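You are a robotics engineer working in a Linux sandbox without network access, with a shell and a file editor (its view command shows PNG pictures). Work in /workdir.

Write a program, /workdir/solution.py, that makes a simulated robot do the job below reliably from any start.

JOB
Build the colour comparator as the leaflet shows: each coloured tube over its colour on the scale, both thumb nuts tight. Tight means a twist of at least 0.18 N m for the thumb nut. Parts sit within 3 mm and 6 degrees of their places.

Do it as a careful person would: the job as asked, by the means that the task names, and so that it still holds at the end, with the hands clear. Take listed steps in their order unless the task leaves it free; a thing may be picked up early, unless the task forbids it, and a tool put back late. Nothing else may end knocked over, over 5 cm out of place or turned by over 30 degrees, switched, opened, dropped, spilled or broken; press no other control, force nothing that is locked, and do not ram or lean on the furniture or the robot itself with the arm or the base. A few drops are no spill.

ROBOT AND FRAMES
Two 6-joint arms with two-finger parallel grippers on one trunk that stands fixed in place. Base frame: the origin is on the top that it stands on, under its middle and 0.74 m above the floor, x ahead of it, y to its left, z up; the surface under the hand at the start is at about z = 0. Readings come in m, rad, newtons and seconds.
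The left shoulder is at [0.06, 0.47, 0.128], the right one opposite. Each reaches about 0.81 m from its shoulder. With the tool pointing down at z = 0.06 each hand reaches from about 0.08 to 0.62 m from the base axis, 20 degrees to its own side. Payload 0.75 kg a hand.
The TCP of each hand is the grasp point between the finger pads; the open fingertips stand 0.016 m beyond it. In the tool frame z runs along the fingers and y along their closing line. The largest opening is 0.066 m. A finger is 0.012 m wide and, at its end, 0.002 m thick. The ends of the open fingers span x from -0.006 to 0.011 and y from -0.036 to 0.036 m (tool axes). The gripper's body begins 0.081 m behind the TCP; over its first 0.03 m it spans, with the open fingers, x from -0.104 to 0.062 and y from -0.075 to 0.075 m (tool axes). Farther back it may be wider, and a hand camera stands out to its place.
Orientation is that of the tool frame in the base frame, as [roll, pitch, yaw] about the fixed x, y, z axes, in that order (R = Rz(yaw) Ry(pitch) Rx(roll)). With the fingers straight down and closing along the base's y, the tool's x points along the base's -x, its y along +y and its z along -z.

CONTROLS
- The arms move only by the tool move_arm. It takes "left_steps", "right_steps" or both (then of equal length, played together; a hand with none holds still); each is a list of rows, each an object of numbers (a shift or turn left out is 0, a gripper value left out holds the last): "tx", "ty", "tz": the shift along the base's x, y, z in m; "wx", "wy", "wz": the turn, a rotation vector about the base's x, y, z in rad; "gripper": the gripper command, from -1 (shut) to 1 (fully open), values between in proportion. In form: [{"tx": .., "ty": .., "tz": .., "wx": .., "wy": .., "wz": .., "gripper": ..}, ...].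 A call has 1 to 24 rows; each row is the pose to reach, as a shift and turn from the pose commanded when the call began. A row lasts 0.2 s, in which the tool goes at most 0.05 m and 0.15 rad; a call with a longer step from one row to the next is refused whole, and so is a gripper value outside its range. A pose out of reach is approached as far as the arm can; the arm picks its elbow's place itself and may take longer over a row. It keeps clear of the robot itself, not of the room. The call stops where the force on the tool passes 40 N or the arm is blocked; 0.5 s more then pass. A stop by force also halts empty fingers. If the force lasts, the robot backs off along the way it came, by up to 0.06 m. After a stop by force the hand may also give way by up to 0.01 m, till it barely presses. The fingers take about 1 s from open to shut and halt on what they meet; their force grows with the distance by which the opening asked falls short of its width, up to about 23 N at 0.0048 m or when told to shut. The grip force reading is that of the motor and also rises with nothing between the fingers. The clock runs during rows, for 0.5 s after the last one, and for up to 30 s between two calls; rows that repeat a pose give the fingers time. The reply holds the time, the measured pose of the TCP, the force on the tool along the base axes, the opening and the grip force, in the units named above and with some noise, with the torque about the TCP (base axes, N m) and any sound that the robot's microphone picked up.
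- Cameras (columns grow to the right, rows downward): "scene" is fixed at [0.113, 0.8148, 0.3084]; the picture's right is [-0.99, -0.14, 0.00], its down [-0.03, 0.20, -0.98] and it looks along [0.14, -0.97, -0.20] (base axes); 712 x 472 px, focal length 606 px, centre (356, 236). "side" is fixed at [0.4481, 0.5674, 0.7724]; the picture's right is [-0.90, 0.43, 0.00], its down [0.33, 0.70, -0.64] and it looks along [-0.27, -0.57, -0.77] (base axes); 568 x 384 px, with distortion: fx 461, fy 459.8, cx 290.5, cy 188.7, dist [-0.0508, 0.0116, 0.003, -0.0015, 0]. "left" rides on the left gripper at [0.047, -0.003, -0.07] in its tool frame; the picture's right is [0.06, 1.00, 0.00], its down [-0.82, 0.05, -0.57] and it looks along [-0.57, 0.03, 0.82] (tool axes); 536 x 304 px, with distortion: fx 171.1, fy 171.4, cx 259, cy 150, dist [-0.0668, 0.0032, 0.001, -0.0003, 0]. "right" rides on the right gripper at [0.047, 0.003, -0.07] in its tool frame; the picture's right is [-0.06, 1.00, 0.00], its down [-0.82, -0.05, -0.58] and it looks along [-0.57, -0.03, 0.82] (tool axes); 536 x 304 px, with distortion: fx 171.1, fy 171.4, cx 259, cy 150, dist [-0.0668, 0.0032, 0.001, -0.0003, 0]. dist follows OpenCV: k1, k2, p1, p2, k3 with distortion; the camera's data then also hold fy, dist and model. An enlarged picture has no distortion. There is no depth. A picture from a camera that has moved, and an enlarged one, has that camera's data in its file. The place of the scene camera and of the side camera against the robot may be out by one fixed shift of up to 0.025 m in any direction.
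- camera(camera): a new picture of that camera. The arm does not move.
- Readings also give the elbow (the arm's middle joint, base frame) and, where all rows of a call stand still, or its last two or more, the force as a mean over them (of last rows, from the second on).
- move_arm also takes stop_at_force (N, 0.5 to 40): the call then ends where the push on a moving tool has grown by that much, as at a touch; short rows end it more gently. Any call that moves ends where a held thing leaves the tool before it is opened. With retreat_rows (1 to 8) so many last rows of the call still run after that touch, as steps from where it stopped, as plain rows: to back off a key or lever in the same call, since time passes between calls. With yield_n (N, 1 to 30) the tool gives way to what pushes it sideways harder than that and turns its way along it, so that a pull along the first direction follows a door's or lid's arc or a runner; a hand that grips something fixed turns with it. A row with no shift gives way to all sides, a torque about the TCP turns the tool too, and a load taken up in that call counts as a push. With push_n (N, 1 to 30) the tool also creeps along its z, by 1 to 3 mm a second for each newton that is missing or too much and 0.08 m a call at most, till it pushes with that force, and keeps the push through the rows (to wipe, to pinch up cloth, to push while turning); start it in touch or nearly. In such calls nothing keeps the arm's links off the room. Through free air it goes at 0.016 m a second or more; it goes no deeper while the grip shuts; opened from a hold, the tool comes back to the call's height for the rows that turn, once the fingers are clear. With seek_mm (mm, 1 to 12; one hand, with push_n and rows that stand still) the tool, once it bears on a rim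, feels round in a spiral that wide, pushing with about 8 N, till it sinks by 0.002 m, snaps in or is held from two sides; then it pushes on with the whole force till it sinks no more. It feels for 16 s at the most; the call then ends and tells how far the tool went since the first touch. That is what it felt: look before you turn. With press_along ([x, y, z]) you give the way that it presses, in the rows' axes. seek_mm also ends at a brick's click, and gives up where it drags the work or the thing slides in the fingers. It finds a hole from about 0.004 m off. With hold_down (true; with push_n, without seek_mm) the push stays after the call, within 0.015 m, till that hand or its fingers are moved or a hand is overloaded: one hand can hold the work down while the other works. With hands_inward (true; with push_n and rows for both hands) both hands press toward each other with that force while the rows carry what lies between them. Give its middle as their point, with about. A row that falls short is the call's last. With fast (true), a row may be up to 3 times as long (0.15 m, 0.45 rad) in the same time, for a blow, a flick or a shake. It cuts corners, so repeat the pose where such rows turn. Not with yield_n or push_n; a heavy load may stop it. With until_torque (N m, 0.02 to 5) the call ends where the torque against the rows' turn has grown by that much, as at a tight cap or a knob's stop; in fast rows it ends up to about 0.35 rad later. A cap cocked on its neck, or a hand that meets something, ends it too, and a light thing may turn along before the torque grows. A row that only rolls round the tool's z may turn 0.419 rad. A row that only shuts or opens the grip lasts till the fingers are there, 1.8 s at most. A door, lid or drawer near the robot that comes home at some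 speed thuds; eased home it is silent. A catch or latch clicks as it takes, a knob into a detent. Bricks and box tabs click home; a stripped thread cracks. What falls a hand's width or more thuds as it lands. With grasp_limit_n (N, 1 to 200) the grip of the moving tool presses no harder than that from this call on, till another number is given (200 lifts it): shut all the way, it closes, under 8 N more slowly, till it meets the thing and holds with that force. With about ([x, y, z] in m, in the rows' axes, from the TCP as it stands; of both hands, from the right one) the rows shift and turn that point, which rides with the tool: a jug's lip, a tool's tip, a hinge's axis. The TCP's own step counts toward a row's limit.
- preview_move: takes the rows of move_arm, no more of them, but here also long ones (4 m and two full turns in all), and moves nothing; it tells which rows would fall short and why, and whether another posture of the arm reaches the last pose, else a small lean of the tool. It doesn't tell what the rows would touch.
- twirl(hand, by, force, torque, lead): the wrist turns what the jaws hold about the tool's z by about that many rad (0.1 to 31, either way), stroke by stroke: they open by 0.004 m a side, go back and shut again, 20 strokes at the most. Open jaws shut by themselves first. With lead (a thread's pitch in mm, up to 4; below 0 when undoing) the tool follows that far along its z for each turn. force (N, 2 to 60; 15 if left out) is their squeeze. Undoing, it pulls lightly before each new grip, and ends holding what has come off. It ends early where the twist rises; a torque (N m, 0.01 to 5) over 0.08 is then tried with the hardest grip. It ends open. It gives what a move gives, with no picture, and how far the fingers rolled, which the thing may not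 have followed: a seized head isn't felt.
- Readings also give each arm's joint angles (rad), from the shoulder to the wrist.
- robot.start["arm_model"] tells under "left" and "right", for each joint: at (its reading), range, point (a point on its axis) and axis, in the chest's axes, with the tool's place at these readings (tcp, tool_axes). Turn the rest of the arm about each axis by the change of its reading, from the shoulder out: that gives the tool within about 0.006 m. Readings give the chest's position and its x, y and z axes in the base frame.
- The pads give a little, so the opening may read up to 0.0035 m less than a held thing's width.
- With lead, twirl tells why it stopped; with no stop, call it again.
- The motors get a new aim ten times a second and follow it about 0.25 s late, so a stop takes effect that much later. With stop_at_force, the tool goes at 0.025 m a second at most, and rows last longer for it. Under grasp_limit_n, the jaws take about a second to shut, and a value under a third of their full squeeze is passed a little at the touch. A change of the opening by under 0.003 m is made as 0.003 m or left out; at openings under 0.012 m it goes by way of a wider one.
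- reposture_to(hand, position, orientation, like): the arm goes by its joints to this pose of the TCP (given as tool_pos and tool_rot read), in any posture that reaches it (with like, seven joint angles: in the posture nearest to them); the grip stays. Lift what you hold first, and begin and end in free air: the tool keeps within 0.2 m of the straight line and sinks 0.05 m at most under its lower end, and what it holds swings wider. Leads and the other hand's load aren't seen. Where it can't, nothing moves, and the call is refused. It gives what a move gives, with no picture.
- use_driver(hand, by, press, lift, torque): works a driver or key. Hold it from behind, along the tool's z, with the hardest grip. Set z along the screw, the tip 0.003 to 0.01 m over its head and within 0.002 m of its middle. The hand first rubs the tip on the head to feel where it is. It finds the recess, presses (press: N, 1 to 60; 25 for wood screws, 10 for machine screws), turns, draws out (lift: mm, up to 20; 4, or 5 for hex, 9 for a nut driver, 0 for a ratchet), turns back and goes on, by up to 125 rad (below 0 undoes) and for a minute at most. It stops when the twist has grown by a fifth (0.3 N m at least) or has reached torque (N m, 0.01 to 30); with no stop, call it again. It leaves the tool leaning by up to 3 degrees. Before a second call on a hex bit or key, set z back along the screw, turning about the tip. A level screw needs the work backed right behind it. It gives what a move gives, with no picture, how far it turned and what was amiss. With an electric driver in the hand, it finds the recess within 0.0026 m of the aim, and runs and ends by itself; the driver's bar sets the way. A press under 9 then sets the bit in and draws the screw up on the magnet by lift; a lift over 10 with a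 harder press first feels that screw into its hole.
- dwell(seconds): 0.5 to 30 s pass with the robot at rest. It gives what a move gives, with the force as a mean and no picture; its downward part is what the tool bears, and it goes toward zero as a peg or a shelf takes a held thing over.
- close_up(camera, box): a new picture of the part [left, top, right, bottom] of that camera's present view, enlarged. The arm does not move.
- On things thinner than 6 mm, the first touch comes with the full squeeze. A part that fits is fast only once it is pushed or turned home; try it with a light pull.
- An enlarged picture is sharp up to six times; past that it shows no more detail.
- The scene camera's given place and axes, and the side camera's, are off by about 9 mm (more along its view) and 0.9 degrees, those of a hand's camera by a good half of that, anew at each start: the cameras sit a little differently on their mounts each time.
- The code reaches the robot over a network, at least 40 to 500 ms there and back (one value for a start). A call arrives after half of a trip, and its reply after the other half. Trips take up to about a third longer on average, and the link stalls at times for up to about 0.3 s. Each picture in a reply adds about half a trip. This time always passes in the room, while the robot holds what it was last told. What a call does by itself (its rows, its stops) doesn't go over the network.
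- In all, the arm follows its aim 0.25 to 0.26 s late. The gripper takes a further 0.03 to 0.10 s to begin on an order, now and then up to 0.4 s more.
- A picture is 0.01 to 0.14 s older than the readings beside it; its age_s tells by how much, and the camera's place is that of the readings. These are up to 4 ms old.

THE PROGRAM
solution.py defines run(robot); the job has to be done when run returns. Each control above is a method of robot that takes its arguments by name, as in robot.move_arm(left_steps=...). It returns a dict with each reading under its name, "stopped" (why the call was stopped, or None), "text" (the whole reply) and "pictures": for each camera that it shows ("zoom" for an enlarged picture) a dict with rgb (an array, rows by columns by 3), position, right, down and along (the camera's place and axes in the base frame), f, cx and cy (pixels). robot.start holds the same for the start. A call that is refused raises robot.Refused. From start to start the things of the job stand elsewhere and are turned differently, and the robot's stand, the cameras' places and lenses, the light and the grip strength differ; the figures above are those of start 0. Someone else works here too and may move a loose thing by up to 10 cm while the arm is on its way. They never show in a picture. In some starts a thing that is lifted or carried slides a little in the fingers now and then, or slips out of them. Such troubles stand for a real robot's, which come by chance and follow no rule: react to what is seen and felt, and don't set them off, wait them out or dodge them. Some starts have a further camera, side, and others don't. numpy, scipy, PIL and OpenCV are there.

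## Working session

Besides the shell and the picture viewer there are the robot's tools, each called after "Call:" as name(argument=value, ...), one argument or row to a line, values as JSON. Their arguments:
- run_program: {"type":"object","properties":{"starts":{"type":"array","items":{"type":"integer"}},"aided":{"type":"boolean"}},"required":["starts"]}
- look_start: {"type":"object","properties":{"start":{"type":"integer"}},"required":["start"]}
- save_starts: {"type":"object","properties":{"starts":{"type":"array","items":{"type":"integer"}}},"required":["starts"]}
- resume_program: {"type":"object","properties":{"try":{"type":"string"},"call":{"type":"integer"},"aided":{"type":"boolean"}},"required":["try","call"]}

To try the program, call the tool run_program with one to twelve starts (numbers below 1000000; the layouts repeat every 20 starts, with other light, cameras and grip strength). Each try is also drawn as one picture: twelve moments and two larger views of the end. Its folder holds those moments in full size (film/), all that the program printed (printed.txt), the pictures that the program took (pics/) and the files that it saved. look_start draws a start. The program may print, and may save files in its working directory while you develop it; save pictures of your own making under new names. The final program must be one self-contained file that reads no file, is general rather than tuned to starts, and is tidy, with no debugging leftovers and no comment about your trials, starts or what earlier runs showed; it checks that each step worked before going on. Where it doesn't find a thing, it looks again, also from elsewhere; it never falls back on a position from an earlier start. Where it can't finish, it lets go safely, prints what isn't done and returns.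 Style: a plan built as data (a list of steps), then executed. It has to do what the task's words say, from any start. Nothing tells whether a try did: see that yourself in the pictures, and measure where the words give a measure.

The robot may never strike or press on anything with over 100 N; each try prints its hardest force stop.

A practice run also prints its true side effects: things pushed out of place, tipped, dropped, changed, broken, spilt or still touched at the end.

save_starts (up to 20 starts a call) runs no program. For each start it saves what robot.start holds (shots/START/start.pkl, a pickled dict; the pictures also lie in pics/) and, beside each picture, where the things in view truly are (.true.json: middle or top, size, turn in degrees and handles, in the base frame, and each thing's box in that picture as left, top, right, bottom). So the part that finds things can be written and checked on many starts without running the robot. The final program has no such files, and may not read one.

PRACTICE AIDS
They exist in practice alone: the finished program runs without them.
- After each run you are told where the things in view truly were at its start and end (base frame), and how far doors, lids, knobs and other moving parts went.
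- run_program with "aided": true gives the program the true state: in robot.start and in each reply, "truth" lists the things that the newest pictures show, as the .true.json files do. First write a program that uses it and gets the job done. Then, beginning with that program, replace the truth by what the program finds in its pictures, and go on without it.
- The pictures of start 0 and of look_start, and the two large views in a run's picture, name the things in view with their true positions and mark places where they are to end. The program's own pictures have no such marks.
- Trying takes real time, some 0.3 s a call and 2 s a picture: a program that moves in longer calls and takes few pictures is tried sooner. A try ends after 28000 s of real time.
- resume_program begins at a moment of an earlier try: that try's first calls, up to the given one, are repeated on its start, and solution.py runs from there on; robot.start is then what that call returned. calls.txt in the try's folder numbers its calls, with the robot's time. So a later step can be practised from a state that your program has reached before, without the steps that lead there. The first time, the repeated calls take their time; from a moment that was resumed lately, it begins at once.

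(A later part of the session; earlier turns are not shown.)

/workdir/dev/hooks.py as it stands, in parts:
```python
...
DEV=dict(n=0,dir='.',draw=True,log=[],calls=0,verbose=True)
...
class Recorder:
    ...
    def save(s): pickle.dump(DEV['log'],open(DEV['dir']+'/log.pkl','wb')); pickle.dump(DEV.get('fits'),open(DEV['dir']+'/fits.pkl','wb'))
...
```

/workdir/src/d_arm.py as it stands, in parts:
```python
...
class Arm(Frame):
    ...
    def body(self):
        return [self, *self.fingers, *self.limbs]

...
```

```bash
cd /workdir && cat > dev/main.py <<'EOF'
def guarded(body):
    def run(robot):
        R=Recorder(robot)
        try: body(R)
        except Exception: print(traceback.format_exc()[-900:])
        R.save(); print('calls',DEV['calls'],'cpu %.0f'%time.process_time())
    return run
run=guarded(run)
EOF
cat src/a_geometry.py src/b_things.py
```

```text
from contextlib import suppress
from dataclasses import dataclass, replace

import cv2
import numpy as np
from scipy.ndimage import distance_transform_edt
from scipy.optimize import linear_sum_assignment
from scipy.spatial import ConvexHull

MM = 1e-3
DEG = np.pi / 180


# ---------------------------------------------------------------- poses

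def pose(rotation=None, position=(0, 0, 0)):
    """Homogeneous transform(s) from rotation matrices and positions."""
    rotation = np.eye(3) if rotation is None else np.asarray(rotation)
    position = np.asarray(position, float)
    lead = np.broadcast_shapes(rotation.shape[:-2], position.shape[:-1])
    out = np.zeros(lead + (4, 4))
    out[..., :3, :3], out[..., :3, 3], out[..., 3, 3] = rotation, position, 1
    return out


def turn(axis, angle):
    """Rotation matrices about the coordinate axis 0, 1 or 2."""
    angle = np.asarray(angle, float)
    a, b = (axis + 1) % 3, (axis + 2) % 3
    out = np.zeros(angle.shape + (3, 3))
    out[..., axis, axis] = 1
    out[..., a, a] = out[..., b, b] = np.cos(angle)
    out[..., b, a], out[..., a, b] = np.sin(angle), -np.sin(angle)
    return out


def shift(x=0.0, y=0.0, z=0.0):
    return pose(position=np.stack(np.broadcast_arrays(x, y, z), -1))


def on_table(x, y, yaw):
    return pose(turn(2, yaw), (x, y, 0))


def inv(transform):
    back = np.swapaxes(transform[..., :3, :3], -1, -2)
    return pose(back, -(back @ transform[..., :3, 3:])[..., 0])


def apply(transform, points):
    points = np.asarray(points, float)
    if points.ndim == 1:
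        return transform[..., :3, :3] @ points + transform[..., :3, 3]
    return points @ np.swapaxes(transform[..., :3, :3], -1, -2) + transform[..., None, :3, 3]


def rotation_vector(rotation):
    sine = (rotation - rotation.T)[[2, 0, 1], [1, 2, 0]] / 2
    if np.trace(rotation) > 2.9:
        return sine * (1 + sine @ sine / 6)
    return cv2.Rodrigues(np.ascontiguousarray(rotation))[0].ravel()


def from_twist(twist):
    return pose(cv2.Rodrigues(np.array(twist[3:], float))[0], twist[:3])


def to_twist(transform):
    return np.r_[transform[:3, 3], rotation_vector(transform[:3, :3])]


def adjoint(transform):
    rotation = transform[:3, :3]
    out = np.zeros((6, 6))
    out[:3, :3] = out[3:, 3:] = rotation
    out[:3, 3:] = np.cross(transform[:3, 3], rotation.T).T
    return out


def wrap(angle):
    return (angle + np.pi) % (2 * np.pi) - np.pi


def heading(transform):
    return np.arctan2(transform[1, 0], transform[0, 0])


def lean(transform):
    """Angle between the z axis of a pose and the vertical."""
    return np.arccos(np.clip(transform[2, 2], -1, 1))


def pointing(yaw, tilt):
    """Tool rotation with the fingers swung by tilt from straight down toward the heading yaw."""
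    return turn(2, yaw) @ turn(1, np.pi - np.asarray(tilt, float))


def straight(start, end, spacing=4 * MM):
    """Poses along the straight way from start (left out) to end."""
    twist = to_twist(inv(start) @ end)
    count = int(max(np.linalg.norm(twist[:3]), 0.15 * np.linalg.norm(twist[3:])) / spacing) + 1
    return np.array([start @ from_twist(twist * (k + 1) / count) for k in range(count)])


def grid(*axes):
    return [values.ravel() for values in np.meshgrid(*axes, indexing="ij")]


# ---------------------------------------------------------------- shapes

class Shape:
    """A rigid thing, given in mm: edges that cameras see and convex solids that hide and obstruct."""

    def __init__(self):
        self.points, self.tangents = np.zeros((0, 3)), np.zeros((0, 3))
        self.drums, self.solids = [], []
        self.skin, self.corners = np.zeros((0, 3)), np.zeros((0, 3))
        self.low = self.high = self.centre = self.radius = None

    def _add_edge(self, points, tangents):
        self.points = np.vstack([self.points, points * MM])
        self.tangents = np.vstack([self.tangents, tangents])

    def line(self, start, end, count):
        start, way = np.array(start, float), np.subtract(end, start)
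        along = 0.05 + 0.9 * (np.arange(count) + 0.5) / count
        self._add_edge(start + along[:, None] * way, np.tile(way / np.linalg.norm(way), (count, 1)))

    def rectangle(self, xs, ys, z, counts):
        for y in ys:
            self.line((xs[0], y, z), (xs[1], y, z), counts[0])
        for x in xs:
            self.line((x, ys[0], z), (x, ys[1], z), counts[1])

    def ring(self, x, y, z, radius, count=24):
        angle = np.arange(count) * 2 * np.pi / count
        cos, sin = np.cos(angle), np.sin(angle)
        self._add_edge(np.c_[x + radius * cos, y + radius * sin, z + 0 * angle], np.c_[-sin, cos, 0 * angle])

    def drum(self, x, y, zs, radius, count):
        """The two outlines of an upright cylinder."""
        heights = zs[0] + (zs[1] - zs[0]) * (np.arange(count) + 0.5) / count
        self.drums.append((np.array([x, y]) * MM, radius * MM, heights * MM))

    def hull(self, corners, spacing=None):
        """Add a convex solid; with spacing, also skin points for when it moves among obstacles."""
        corners = np.array(corners, float) * MM
        hull = ConvexHull(corners)
        self.solids.append(np.unique(hull.equations.round(6), axis=0))
        self.corners = np.vstack([self.corners, corners])
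        self.low, self.high = self.corners.min(0), self.corners.max(0)
        self.centre, self.radius = (self.low + self.high) / 2, np.linalg.norm(self.high - self.low) / 2
        if spacing:
            skin = []
            for a, b, c in corners[hull.simplices]:
                parts = int(max(np.linalg.norm([a - b, b - c, c - a], axis=1)) / (0.5 * spacing * MM)) + 1
                u, v = (w / parts for w in grid(np.arange(parts + 1), np.arange(parts + 1)))
                skin.append((a + u[:, None] * (b - a) + v[:, None] * (c - a))[u + v <= 1.0001])
            skin = np.vstack([corners] + skin)
            first = np.unique(np.floor(skin / (spacing * MM)), axis=0, return_index=True)[1]
            self.skin = np.vstack([self.skin, corners, skin[first]])

    def box(self, xs, ys, zs, spacing=None):
        self.hull(np.transpose(grid(xs, ys, zs)), spacing)

    def post(self, x, y, zs, radius, spacing=None):
        angle, z = grid(np.arange(12) * np.pi / 6, zs)
        self.hull(np.c_[x + radius * np.cos(angle), y + radius * np.sin(angle), z], spacing)

    def edges(self, eye):
        """Edge points and their tangents as seen from eye."""
        points, tangents = [self.points], [self.tangents]
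        for centre, radius, heights in self.drums:
            way = eye[:2] - centre
            half = np.arccos(min(1, radius / (np.linalg.norm(way) + 1e-9)))
            for angle in np.arctan2(way[1], way[0]) + np.array([-half, half]):
                rim = centre + radius * np.array([np.cos(angle), np.sin(angle)])
                points.append(np.c_[np.tile(rim, (len(heights), 1)), heights])
                tangents.append(np.tile([0, 0, 1.0], (len(heights), 1)))
        return np.vstack(points), np.vstack(tangents)

    def hides(self, eye, points, grow):
        """Which points lie behind a solid, grown by so much, as seen from eye."""
        hidden = np.zeros(len(points), bool)
        for planes in self.solids:
            outside = points @ planes[:, :3].T + planes[:, 3] - grow
            rate = planes[:, :3] @ eye + planes[:, 3] - grow - outside
            rate[np.abs(rate) < 1e-12] = 1e-12
            crossing = -outside / rate
            enter = np.where(rate < 0, crossing, 0).max(1).clip(0)
            hidden |= enter < np.where(rate > 0, crossing, 1).min(1).clip(max=1)
        return hidden

    def distance(self, points):
        """A lower bound of each point's distance from the solids; negative inside."""
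        return np.min([(points @ planes[:, :3].T + planes[:, 3]).max(1) for planes in self.solids], 0)


# ---------------------------------------------------------------- the kit and the hands
# Origins lie under the middle of each thing. The block's x runs along its scale, its y toward the screen.

ROW_Y, FLOOR_Z, DECK_Z, POST_Z, STUD_Z, STUD_X = -2, 22, 56, 92, 114.5, 134
HUES = {"red": 355, "orange": 25, "yellow": 53, "green": 115, "teal": 180, "blue": 225, "purple": 275}
POCKET_X, CELL_X = (-108, -84, -60, -36, -12, 12, 36), (69, 99)
SCALE_Y, SCALE_Z = -14, 17
SLOT_Y, BAR_Z, THREAD_START = 12.5, 93.5, 6
RACK_HOLES = [(x, y) for y in (-60, 0, 60) for x in (-50, 0, 50)]
RACK_FLOOR_Z = 5
TUBE_LENGTH, CELL_LENGTH = 70, 118
SCREEN_HEIGHT, BAR_HEIGHT, NUT_HEIGHT, NUT_GRIP_Z = 50, 8, 15, 22
TIGHT = 0.18


def block_shape():
    shape = Shape()
    for z in (1.5, 6):
        shape.rectangle((-150, 150), (-38, 38), z, (50, 14))
    shape.box((-150, 150), (-38, 38), (0, 6))
    shape.box((-146, 146), (-14, 10), (0, DECK_Z))
    shape.box((-146, 146), (-14, 19), (0, FLOOR_Z))
    shape.line((-146, -14, DECK_Z), (146, -14, DECK_Z), 50)
    shape.line((-104, 10, DECK_Z), (104, 10, DECK_Z), 40)
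    for side in (-1, 1):
        outline = [(146, -14, 10), (146, 19, 12), (104, 19, 3), (104, 15, 6), (116, 15, 4), (116, 10, 0)]
        for (x0, y0, count), (x1, y1, _) in zip(outline, outline[1:]):
            shape.line((side * x0, y0, DECK_Z), (side * x1, y1, DECK_Z), count)
        shape.box((side * 104, side * 146), (15, 19), (0, DECK_Z))
        shape.box((side * 116, side * 146), (0, 19), (0, DECK_Z))
        for y in (-14, 19):
            shape.line((side * 146, y, 6), (side * 146, y, DECK_Z), 12)
        x = side * STUD_X
        for radius, zs, count in ((7, (DECK_Z, POST_Z), 12), (3, (POST_Z, STUD_Z - 1), 8)):
            shape.drum(x, ROW_Y, zs, radius, count)
        shape.post(x, ROW_Y, (0, POST_Z), 7)
        shape.post(x, ROW_Y, (0, STUD_Z), 3)
        shape.ring(x, ROW_Y, POST_Z, 7)
        shape.ring(x, ROW_Y, DECK_Z, 7)
    for x in POCKET_X + CELL_X:
        shape.rectangle((x - 8.8, x + 8.8), (ROW_Y - 8.8, ROW_Y + 8.8), DECK_Z, (6, 6))
    return shape


def rack_shape():
    shape = Shape()
    for z in (1.5, 27):
        shape.rectangle((-75, 75), (-82, 82), z, (30, 30))
    for x, y in zip(*grid((-75, 75), (-82, 82))):
        shape.line((x, y, 2), (x, y, 27), 6)
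    for x, y in RACK_HOLES:
        shape.ring(x, y, 27, 9, 16)
    shape.box((-75, 75), (-82, 82), (0, 27))
    return shape


def tube_shape(length):
    shape = Shape()
    for z, radius in ((2, 7.92), (length - 13.15, 7.92), (length - 1.15, 7.92), (length, 7.02)):
        shape.ring(0, 0, z, radius, 32)
    shape.drum(0, 0, (2, length - 1), 7.92, 20)
    shape.post(0, 0, (0, length - 0.8), 8.1, 7)
    return shape


def screen_shape():
    shape = Shape()
    for z in (0, SCREEN_HEIGHT):
        shape.rectangle((-115, 115), (-1.5, 1.5), z, (50, 2))
    for x, y in zip(*grid((-115, 115), (-1.5, 1.5))):
        shape.line((x, y, 0), (x, y, SCREEN_HEIGHT), 16)
    shape.box((-115, 115), (-1.5, 1.5), (0, SCREEN_HEIGHT), 10)
    return shape


def bar_shape():
    shape = Shape()
    for z in (0, BAR_HEIGHT):
        shape.rectangle((-147, 147), (-15, 15), z, (50, 12))
    for x, radius in ((-STUD_X, 3.6), (STUD_X, 3.6), (CELL_X[0], 9.2), (CELL_X[1], 9.2)):
        shape.ring(x, 0, BAR_HEIGHT, radius)
    shape.box((-147, 147), (-15, 15), (0, BAR_HEIGHT), 10)
    return shape


def rest_shape():
    """The plate under bar and screen, in the axes of the bar as it lies there."""
    shape = Shape()
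    shape.rectangle((-100, 100), (-20, 65), 4, (40, 16))
    shape.box((-100, 100), (-20, 65), (0, 4))
    for xs in ((-95, -85), (85, 95)):
        shape.box(xs, (-17, 17), (0, 14))
        shape.box(xs, (36, 60), (0, 20))
    return shape


def nut_shape():
    shape = Shape()
    for z in (5, NUT_HEIGHT):
        shape.ring(0, 0, z, 13, 40)
    shape.ring(0, 0, NUT_HEIGHT, 3.3, 12)
    shape.drum(0, 0, (5, NUT_HEIGHT), 13, 5)
    shape.post(0, 0, (5, NUT_HEIGHT), 13, 7)
    shape.post(0, 0, (0, 5), 8.5, 7)
    return shape


def finger_shape(side):
    """One finger in tool axes, with its pad at y = 0."""
    shape = Shape()
    tip_front, tip_back = (9.03, side * 0.24, 16.3), (-0.99, side * -0.05, 15.27)
    shape.line(tip_front, tip_back, 8)
    shape.line(tip_front, (16.34, side * 18.49, -22), 24)
    shape.line(tip_back, (-24.17, side * 6.49, -48), 36)
    sections = [(16, (-1, 9), (0, 2)), (-22, (-15, 17), (3, 18.5)), (-45, (-25, 29), (6, 25)), (-75, (-20, 24), (3, 26))]
    for lower, upper, spacing in zip(sections, sections[1:], (4, 9, 14)):
        shape.hull([(x, side * y, z) for z, xs, ys in (lower, upper) for x in xs for y in ys], spacing)
    return shape


def palm_shape():
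    """Rail, plate, hand camera, motor, large camera housing and wrist, in tool axes."""
    shape = Shape()
    for xs, half, zs in (((-20, 22), 75, (-100, -75)), ((-32, 34), 40, (-105, -97)), ((20, 64), 12, (-104, -76)),
                         ((-35, 16), 25, (-138, -95)), ((-112, -35), 25, (-145, -103)), ((-35, 35), 35, (-225, -138))):
        shape.box(xs, (-half, half), zs, 16)
    return shape


def link_shape(length, half):
    shape = Shape()
    shape.box((-half, half), (-half, half), (-half, length + 20), 30)
    return shape


def stand_shape(shoulders):
    """The feet of both arms and the pole between them, in the base frame."""
    shape = Shape()
    for x, y, z in np.array(shoulders) / MM:
        shape.post(x, y, (0, z + 70), 85)
        shape.post(x, y, (0, 25), 100)
    shape.post(0, 0, (0, 75), 52)
    shape.post(0, 0, (0, 105), 36)
    for lower, upper in (((0, 80), (-150, 550)), ((-150, 550), (-150, 800))):
        shape.hull([(x + dx, y, z) for x, z in (lower, upper) for dx in (-25, 25) for y in (-25, 25)])
    return shape


def leaflet_shape():
    shape = Shape()
    shape.hull([(x, y, z) for x in (-210, 210) for y, z in ((-97, 0), (97, 0), (56, 265), (97, 265))])
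    return shape


def boxes_shape(*boxes):
    shape = Shape()
    for box in boxes:
        shape.box(*box)
    return shape
```

```bash
cd /workdir && cat src/c_filter.py src/c_parts.py src/d_arm.py
```

```text
# ---------------------------------------------------------------- estimation

class Filter:
    """One Kalman filter over the errors of the arms and cameras and the poses of all things."""

    def __init__(self):
        self.state, self.cov = np.zeros(0), np.zeros((0, 0))

    def reserve(self, sigmas):
        first = len(self.state)
        self.state = np.r_[self.state, np.zeros(len(sigmas))]
        self.cov = np.pad(self.cov, (0, len(sigmas)))
        slots = slice(first, len(self.state))
        self.blur(slots, sigmas)
        return slots

    def blur(self, slots, sigmas, keep=1.0):
        """Keep only a share of what is known about these states, and add noise: sigmas, or a root of its covariance."""
        root = np.diag(sigmas) if np.ndim(sigmas) == 1 else sigmas
        self.state[slots] *= keep
        self.cov[slots, :] *= keep
        self.cov[:, slots] *= keep
        self.cov[slots, slots] += root @ root.T

    def mix(self, slots, rows):
        """Replace these states by new ones that depend on them, or on all states, by rows."""
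        change = np.eye(len(self.state))
        change[slots, slots if rows.shape[1] == 6 else slice(None)] = rows
        self.cov = change @ self.cov @ change.T

    def predict(self, observer, frames):
        """Poses of the frames in the observer's axes, and their Jacobian."""
        eye, eye_jacobian = observer.locate()
        poses, jacobians = [], []
        for frame in frames:
            place, jacobian = frame.locate()
            poses.append(inv(eye) @ place)
            jacobians.append(jacobian - adjoint(inv(poses[-1])) @ eye_jacobian)
        return poses, np.vstack(jacobians)

    def update(self, observer, frames, seen, info, pull, noise):
        """Fuse relative poses whose cost about seen is  twist' info twist / 2 - pull' twist."""
        prior = self.state.copy()
        for _ in range(3):
            poses, jacobian = self.predict(observer, frames)
            gap = np.concatenate([to_twist(inv(a) @ b) for a, b in zip(poses, seen)])
            spread = jacobian @ self.cov @ jacobian.T + np.diag(np.square(noise))
            gain = self.cov @ jacobian.T @ np.linalg.inv(np.eye(len(gap)) + info @ spread)
            self.state = prior + gain @ (pull + info @ (gap + jacobian @ (self.state - prior)))
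        self.cov -= gain @ info @ jacobian @ self.cov
        self.cov = (self.cov + self.cov.T) / 2


def spread_of(shifts, turns):
    """Six standard deviations from mm and degrees, each one number or three."""
    return np.r_[np.broadcast_to(shifts, 3) * MM, np.broadcast_to(turns, 3) * DEG]


class Frame:
    """An estimated pose that rides on its parent, or stands in the base frame."""

    def __init__(self, estimator, parent, local, sigmas=None, shape=None, name=""):
        self.filter, self.parent, self.local, self.shape, self.name = estimator, parent, local, shape, name
        self.slots = None if sigmas is None else estimator.reserve(sigmas)

    def relative(self):
        return self.local if self.slots is None else self.local @ from_twist(self.filter.state[self.slots])

    def pose(self):
        return self.relative() if self.parent is None else self.parent.pose() @ self.relative()

    def position(self, point=(0, 0, 0)):
        return apply(self.pose(), np.array(point) * MM)

    def locate(self):
        place, jacobian = self.relative(), np.zeros((6, len(self.filter.state)))
        if self.parent is not None:
            above, jacobian = self.parent.locate()
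            place, jacobian = above @ place, adjoint(inv(place)) @ jacobian
        if self.slots is not None:
            jacobian[:, self.slots] += np.eye(6)
        return place, jacobian

    def blur(self, sigmas):
        self.local, self.filter.state[self.slots] = self.relative(), 0
        self.filter.blur(self.slots, sigmas)

    def put(self, parent, local, sigmas):
        """Forget the pose and begin anew."""
        self.parent, self.local = parent, local
        self.filter.blur(self.slots, sigmas, keep=0)

    def attach(self, parent):
        """Ride on another frame from now on, with all that is known so far."""
        (self.local,), jacobian = self.filter.predict(parent, [self])
        self.filter.mix(self.slots, jacobian)
        self.filter.state[self.slots] = 0
        self.parent = parent

    def rides_on(self, other):
        return self is other or self.parent is not None and self.parent.rides_on(other)


# ---------------------------------------------------------------- parts and their seats

PAD = np.array([2, 0, 8]) * MM
FINGER_END = np.array([(-1, 0, 16), (9, 0, 16)]) * MM


@dataclass(frozen=True, eq=False)
class Kind:
    """How one kind of part is handled; lengths in mm, angles in degrees. Spots (x, y, z, radius) are what
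    a camera enlarges; tilts and offsets along x make up the grasps."""

    shape: Shape
    width: float
    opening: float
    tip_height: float
    spins: int
    spots: tuple
    tilts: tuple = (0,)
    offsets: tuple = (0,)

    def fills(self, gap):
        """Whether this reading of the opening fits a part of this kind between the pads, which give a little."""
        return max(self.width - 4.5, 0.7) < gap / MM < self.width + 1

    @property
    def seated(self):
        """How well a seat tells the pose of the part."""
        return spread_of(1, (1.5, 1.5, 0.3) if self.spins > 2 else (1.5, 0.3, 0.3))

    def symmetries(self):
        return pose(turn(2, np.arange(self.spins) * 2 * np.pi / self.spins))

    def grasps(self):
        """Tool poses in the part's axes and how awkward each is, the easiest first."""
        yaw, tilt, offset = grid((0, np.pi) if self.spins == 1 else (0,), self.tilts, self.offsets)
        rotation = pointing(yaw, tilt * DEG)
        lowest = ((FINGER_END - PAD) @ rotation[:, 2].T).min(0)
        tools = pose(rotation, np.c_[offset * MM, 0 * offset, self.tip_height * MM - lowest] - rotation @ PAD)
        costs = np.square(tilt / 35) + np.square(offset / 35)
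        order = np.argsort(costs, kind="stable")
        return tools[order], costs[order]


TUBE = Kind(tube_shape(TUBE_LENGTH), 16, 34, 54, 24, ((0, 0, 5, 20), (0, 0, 60, 18)), (0, 15, 30, 45))
CELL = Kind(tube_shape(CELL_LENGTH), 16, 34, 100, 24, ((0, 0, 5, 20), (0, 0, 108, 18)), (0, 15, 30, 45, 55))
SCREEN = Kind(screen_shape(), 3, 26, 37, 2, ((-108, 0, 20, 40), (108, 0, 20, 40), (0, 0, 30, 45)),
              (-10, 0, 10, 20, 30, 40, 50), (-70, -50, -25, 0, 25, 50, 70))
BAR = Kind(bar_shape(), 30, 50, -4, 1, ((-STUD_X, 0, 4, 25), (STUD_X, 0, 4, 25), (84, 0, 8, 35)),
           (-10, 0, 10, 20, 30, 40), (-50, -25, 0, 25, 50))
NUT = Kind(nut_shape(), 26, 46, 3.5, 24, ((0, 0, 10, 22),), (0, 15, 30, 45))


@dataclass(frozen=True)
class Entry:
    """A way into a seat. Each stage is (x, y, z, tip) in mm and degrees: where the leading end, half a span
    from the part's middle, lies from its seated place, and by how much the other end is raised. At the gate
    the part must be within the tolerance; inside, it has stuck if it stays more than lag above a stage."""

    above: tuple
    hover: tuple
    gate: tuple
    inside: tuple
    tolerance: float
    lag: float = 5.5
    watched: bool = True
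    span: float = 0
    play: float = 2.7

    def pose(self, stage, lead):
        x, y, z, tip = stage
        end = lead * self.span / 2 * MM
        return shift(end + lead * x * MM, y * MM, z * MM) @ pose(turn(1, lead * tip * DEG)) @ shift(-end)


POCKET = Entry((0, 0, 78, 0), (0, 0, 48, 0), (0, 0, 38, 0), ((0, 0, 25, 0),), 1.2, watched=False)
BAR_HOLE = Entry((0, 0, 102, 0), (0, 0, 94, 0), (0, 0, 84, 0), ((0, 0, 69, 0), (0, 0, 24, 0)), 1.3)
SLOT = Entry((-15, 10, 56, 6), (-15, 2, 46, 6), (-15, 2, 38, 6),
             ((-15, 2, 24, 6), (-15, -1.7, 23, 6), (0.3, -1.5, 22, 6), (1, -1.3, 20, 0)), 1.8, 7.5, span=230)
STUDS = Entry((0, 0, 36, 2.2), (0, 0, 34, 2.2), (0, 0, 25, 2.2), ((0, 0, 15, 2.2), (0, 0, 8, 0.5)), 0.9, 4.8, span=2 * STUD_X)
THREAD = Entry((0, 0, 22, 0), (0, 0, 20, 0), (0, 0, 11, 0), ((0, 0, 5, 0), (0, 0, 1, 0)), 1.0, 4.5)
RACK_HOLE = Entry((0, 0, 50, 0), (0, 0, 34, 0), (0, 0, 26, 0), ((0, 0, 13, 0),), 1.3)
CLIPS = Entry((0, 0, 36, 2), (0, 0, 30, 2), (0, 0, 20, 2), ((0, 0, 10, 2), (0, 0, 5, 0)), 0.9, 4.8, span=180)
FLAT = Entry((0, 0, 35, 0), (0, 0, 25, 0), (0, 0, 8, 0), (), 5, watched=False, play=10)


@dataclass(frozen=True, eq=False)
class Seat:
    """Where a part stands or is to stand: a pose on a holder, or on the bench if there is none."""

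    holder: Frame
    local: np.ndarray
    entry: Entry

    @classmethod
    def on(cls, holder, position, entry):
        return cls(holder, shift(*np.array(position) * MM), entry)

    def pose(self):
        return self.local if self.holder is None else self.holder.pose() @ self.local

    def holds(self, part):
        off = inv(self.pose()) @ part.pose()
        return max(np.hypot(*off[:2, 3]), off[2, 3], -off[2, 3] / 2) < self.entry.play * MM and lean(off) < 5 * DEG


class Part(Frame):
    """A loose part of the kit; seat is where it stands, or last stood."""

    def __init__(self, estimator, name, kind, seat, sigmas):
        super().__init__(estimator, seat.holder, seat.local, sigmas, kind.shape, name)
        self.kind, self.seat = kind, seat

    def spots(self):
        return [(self.position(spot[:3]), spot[3] * MM) for spot in self.kind.spots]

    def with_holder(self):
        return [self] if self.parent is None else [self.parent, self]

    def settle(self, seat):
        self.seat = seat
        self.put(seat.holder, seat.local, self.kind.seated)

    def spin(self, symmetry):
        """Name the part's axes anew, by a turn that leaves its shape as it is."""
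        self.blur(np.zeros(6))
        self.filter.mix(self.slots, adjoint(inv(symmetry)))
        self.local = self.local @ symmetry

    def pad_noise(self, shifts, turns):
        """Noise of a held part that slides and turns about the pads, given in tool axes."""
        return adjoint(inv(self.relative()) @ shift(*PAD)) * spread_of(shifts, turns)


# ---------------------------------------------------------------- arms

JOINTS = [0, 1, 3, 4, 5, 6]
FULL_GAP = 66 * MM


class Trouble(Exception):
    """Something did not work out as planned."""


def likeness(joints, postures):
    """A penalty for each row of joint angles that is near one of these postures."""
    return sum(3 * np.exp(-np.square(joints - q).sum(1) / 1.5) for q in postures)


class Kinematics:
    """Closed-form kinematics of one arm; its joint angles are signed so that both arms are alike."""

    MASSES = ((1, 0.8, 0.7), (2, 0.32, 0.5), (2, 0.41, 0.85), (4, 0.12, 0.35), (5, 0.6, 0.5))

    def __init__(self, model, chest):
        points = np.array(model["point"])[JOINTS] + chest
        side = np.sign(model["axis"][0][2])
        self.signs = np.array([side, 1, 1, side, 1, side])
        self.limits = np.array(model["range"])[JOINTS]
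        angles = np.array(model["at"])[JOINTS] * self.signs
        self.shoulder = points[1]
        upper = turn(2, -angles[0]) @ (points[2] - points[1])
        self.upper, self.crank = np.linalg.norm(upper), np.arctan2(upper[0], upper[2]) - angles[1]
        self.forearm = np.linalg.norm(points[4] - points[2])
        self.hand = np.linalg.norm(np.array(model["tcp"]) + chest - points[4])

    def links(self, q):
        """Poses of the upper arm, the forearm and the tool."""
        q = np.moveaxis(q, -1, 0)
        upper = pose(turn(2, q[0]) @ turn(1, q[1] + self.crank), self.shoulder)
        forearm = upper @ pose(turn(1, q[2] - self.crank), (0, 0, self.upper))
        wrist = pose(turn(2, q[3]) @ turn(1, q[4]) @ turn(2, q[5]), (0, 0, self.forearm))
        return upper, forearm, forearm @ wrist @ shift(z=self.hand)

    def forward(self, q):
        return self.links(q)[2]

    def inverse(self, tool):
        """Joint angles for tool poses, and how much room is left to the ends of reach and range (rad)."""
        wrist = tool[..., :3, 3] - self.hand * tool[..., :3, 2] - self.shoulder
        out, span = np.hypot(wrist[..., 0], wrist[..., 1]), np.linalg.norm(wrist, axis=-1)
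        cosine = (span ** 2 - self.upper ** 2 - self.forearm ** 2) / (2 * self.upper * self.forearm)
        bend = np.arccos(np.clip(cosine, -1, 1))
        waist = np.arctan2(wrist[..., 1], wrist[..., 0])
        slope = np.arctan2(out, wrist[..., 2]) - np.arctan2(self.forearm * np.sin(bend),
                                                           self.upper + self.forearm * np.cos(bend))
        rest = turn(1, -slope - bend) @ turn(2, -waist) @ tool[..., :3, :3]
        q = np.stack([waist, slope - self.crank, bend + self.crank,
                      np.arctan2(rest[..., 1, 2], rest[..., 0, 2]), np.arccos(np.clip(rest[..., 2, 2], -1, 1)),
                      np.arctan2(rest[..., 2, 1], -rest[..., 2, 0])], -1)
        room = np.minimum(q - self.limits[:, 0], self.limits[:, 1] - q).min(-1)
        return q, np.min([room, bend - 0.12, q[..., 4] - 0.3, 1.9 - np.abs(q[..., 3]), out * 5 - 0.4], 0)

    def axes(self, q):
        """The tool pose, and a point and the direction of each joint's axis."""
        upper, forearm, tool = self.links(q)
        wrist = apply(forearm, (0, 0, self.forearm))
        pitch = forearm[:3, :3] @ turn(2, q[3])[:, 1]
        return (tool, np.array([self.shoulder, self.shoulder, forearm[:3, 3], wrist, wrist, wrist]),
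                np.array([(0, 0, 1), upper[:3, 1], upper[:3, 1], forearm[:3, 2], pitch, tool[:3, 2]]))

    def jacobian(self, q):
        """Twist of the tool, in its own axes, for a turn of each joint."""
        tool, points, axes = self.axes(q)
        return np.vstack([(np.cross(axes, tool[:3, 3] - points) @ tool[:3, :3]).T, (axes @ tool[:3, :3]).T])

    def gravity(self, q):
        """Torque of the arm's weight about each joint."""
        tool, points, axes = self.axes(q)
        spans = {1: points[1:3], 2: points[2:4], 4: (points[4], tool[:3, 3]), 5: (points[4], apply(tool, (-0.024, 0, 0)))}
        torque = np.zeros(6)
        for joint, mass, share in self.MASSES:
            centre = spans[joint][0] + share * (spans[joint][1] - spans[joint][0])
            arm, axis = centre - points[:joint + 1], axes[:joint + 1]
            torque[:joint + 1] += 9.81 * mass * (axis[:, 1] * arm[:, 0] - axis[:, 0] * arm[:, 1])
        return torque


class Arm(Frame):
    """An arm: as a frame it is the true tool pose, estimated from the joint readings and their errors."""

    SAG = 2.4e-3
    FRICTION = np.array([2, 13, 9, 3, 6, 5]) * 1e-3
    WANDER = np.array([0.8, 1.5, 1.5, 2, 2.5, 2]) * 1e-3

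    def __init__(self, robot, estimator, name):
        start = robot.start
        foot = Frame(estimator, None, np.eye(4), spread_of(0.5, (0.15, 0.15, 0.05)))
        super().__init__(estimator, foot, np.eye(4), shape=palm_shape(), name=name)
        self.robot = robot
        self.kin = Kinematics(start["arm_model"][name], np.round(start["chest position"], 3))
        self.offsets = estimator.reserve(np.array([10, 12, 12, 20, 40, 40]) * 1e-3)
        self.give = estimator.reserve(np.array([0, 2, 4, 10, 12, 5]) * 1e-3)
        self.wander = estimator.reserve(self.WANDER)
        self.fingers = [Frame(estimator, self, np.eye(4), shape=finger_shape(side), name="finger") for side in (-1, 1)]
        self.limbs = [Frame(estimator, None, np.eye(4), shape=link_shape(300, 35), name="limb") for _ in range(2)]
        self.q = self.load = self.gap = self.held = self.partner = None
        self.shunned = []
        self.read(start)
        mount = inv(self.kin.forward(self.q)) @ camera_pose(start["pictures"][name])
        self.camera = Frame(estimator, self, mount, spread_of((4, 4, 7), 0.45))
        self.aim = self.q - self.SAG * self.load
        self.trail = np.array([self.FRICTION, -self.FRICTION])

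    def body(self):
        return [self, *self.fingers, *self.limbs]

    def errors(self, load):
        state = self.filter.state
        return state[self.offsets] + state[self.give] * load + state[self.wander]

    def joints(self):
        return self.q + self.errors(self.load)

    def relative(self):
        return self.kin.forward(self.joints())

    def camera_at(self, q):
        """The true pose of the hand camera at other readings of the joints."""
        return self.parent.pose() @ self.kin.forward(q + self.errors(self.kin.gravity(q))) @ self.camera.relative()

    def locate(self):
        place, jacobian = super().locate()
        joints = self.kin.jacobian(self.joints())
        jacobian[:, self.offsets] = jacobian[:, self.wander] = joints
        jacobian[:, self.give] = joints * self.load
        return place, jacobian

    def read(self, reply):
        roll, pitch, yaw = reply[self.name + "_tool_rot"]
        self.stand_at(pose(turn(2, yaw) @ turn(1, pitch) @ turn(0, roll), reply[self.name + "_tool_pos"]))
        self.gap = reply[self.name + "_finger_gap"]
        for side, finger in zip((-1, 1), self.fingers):
            finger.local = shift(y=side * self.gap / 2)

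    def read_both(self, reply):
        """An arm at rest creeps, so its readings count as well."""
        self.read(reply)
        self.partner.read(reply)

    def stand_at(self, reading):
        q = self.kin.inverse(reading)[0]
        if self.q is not None:
            keep = np.exp(-np.linalg.norm(q - self.q) / 0.6)
            self.filter.blur(self.wander, self.WANDER * np.sqrt(1 - keep ** 2), keep)
        self.q, self.load = q, self.kin.gravity(q)
        for limb, place in zip(self.limbs, self.kin.links(q)):
            limb.local = place

    def solve(self, tools):
        """True joint angles for true tool poses, with the room left."""
        return self.kin.inverse(inv(self.parent.pose()) @ tools)

    def aims_for(self, tools):
        """Joint commands that bring the true tool along these poses, despite sag and friction."""
        aims, goals, at = [], [], self.q
        trail = self.q - self.aim - self.SAG * self.load
        for q in self.solve(tools)[0]:
            load = self.kin.gravity(q)
            goal = q - self.errors(load)
            moves = np.abs(goal - at) > 1e-3
            trail = np.where(moves, np.where(goal > at, self.trail[1], self.trail[0]), trail)
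            at = np.where(moves, goal, at)
            aims.append(at - self.SAG * load - trail)
            goals.append(at)
        return np.array(aims), np.array(goals)

    def send(self, aims, gap=None, **options):
        """One move_arm call through these joint commands."""
        begin, rows = self.kin.forward(self.aim), []
        for tool in self.kin.forward(aims):
            step = np.r_[tool[:3, 3] - begin[:3, 3], rotation_vector(tool[:3, :3] @ begin[:3, :3].T)]
            rows.append(dict(zip(("tx", "ty", "tz", "wx", "wy", "wz"), step.tolist())))
            if gap is not None:
                rows[-1]["gripper"] = float(np.clip(2 * gap / FULL_GAP - 1, -1, 1))
        reply = self.robot.move_arm(**{self.name + "_steps": rows}, **options)
        self.aim = aims[-1]
        self.read_both(reply)
        return reply

    def follow(self, tools, speed=0.2, rest=0, free=True):
        """Move along true tool poses, easing in and out. In free air, learn how the joints trail."""
        aims, goals = self.aims_for(np.reshape(tools, (-1, 4, 4)))
        aims, goals = np.vstack([self.aim, aims]), np.vstack([self.q, goals])
        places = self.kin.forward(aims)
        steps = [max(np.linalg.norm(twist[:3]), 0.3 * np.linalg.norm(twist[3:]), 0.25 * np.abs(change).max(), 1e-6)
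                 for twist, change in zip(map(to_twist, inv(places[:-1]) @ places[1:]), np.diff(aims, axis=0))]
        way = np.r_[0, np.cumsum(steps)]
        count = int(way[-1] / (0.2 * speed)) + 1
        pace = np.minimum(np.minimum(np.arange(count + 2) + 1.5, np.arange(count + 2)[::-1] + 0.7) / 3, 1)
        pace = pace if count > 2 else np.ones(count)
        marks = np.r_[np.cumsum(pace) / pace.sum(), np.ones(rest)] * way[-1]
        rows = np.transpose([np.interp(marks, way, column) for column in aims.T])
        for first in range(0, len(rows), 24):
            reply = self.send(rows[first:first + 24])
            if reply["stopped"] or "out of reach" in reply["text"]:
                self.shunned.append(goals[-1])
                note(reply["text"].split("out of reach")[-1][:150])
                self.synchronise()
                raise Trouble(f"the {self.name} arm did not get through: {reply['stopped'] or 'out of reach'}")
        if free:
            self.learn_trail(goals)

    def slide(self, tool, speed, free=False):
        self.follow(straight(self.pose(), tool), speed, rest=1, free=free)

    def learn_trail(self, goals):
        trail = self.q - self.aim - self.SAG * self.load
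        for joint, column in enumerate(goals.T):
            earlier = column[np.abs(column - column[-1]) > 4e-3]
            if len(earlier):
                forward = int(column[-1] > earlier[-1])
                self.trail[forward, joint] += 0.35 * np.clip(trail[joint] - self.trail[forward, joint], -0.01, 0.01)

    def take_up_slack(self):
        """After a call that chose its own end, take the command to lie where the arm rests."""
        self.aim = self.q - self.SAG * self.load

    def synchronise(self):
        """In free air, give the present pose as an absolute command, so that the command is known again."""
        self.take_up_slack()
        tool = self.kin.forward(self.aim)
        angles = [np.arctan2(tool[2, 1], tool[2, 2]), -np.arcsin(tool[2, 0]), heading(tool)]
        like = np.insert(self.q * self.kin.signs, 2, 0)
        with suppress(self.robot.Refused):
            self.read_both(self.robot.reposture_to(hand=self.name, position=tool[:3, 3].tolist(),
                                                   orientation=[float(a) for a in angles], like=like.tolist()))

    def relax(self):
        """Take the allowance for friction out of the command, so that shaking does not make the arm creep."""
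        self.send(np.tile(self.q - self.SAG * self.load, (2, 1)))

    def grip(self, gap, **options):
        self.send(np.tile(self.aim, (2, 1)), gap, **options)

    def roll(self, angle, step, **options):
        """Turn only the last joint to this angle, by at most step a row. Returns the last reply."""
        count = int(abs(angle - self.aim[5]) / step) + 1
        aims = np.tile(self.aim, (count, 1))
        aims[:, 5] = np.linspace(self.aim[5], angle, count + 1)[1:]
        for first in range(0, count, 24):
            reply = self.send(aims[first:first + 24], **options)
            if reply["stopped"]:
                self.take_up_slack()
                break
        return reply
```

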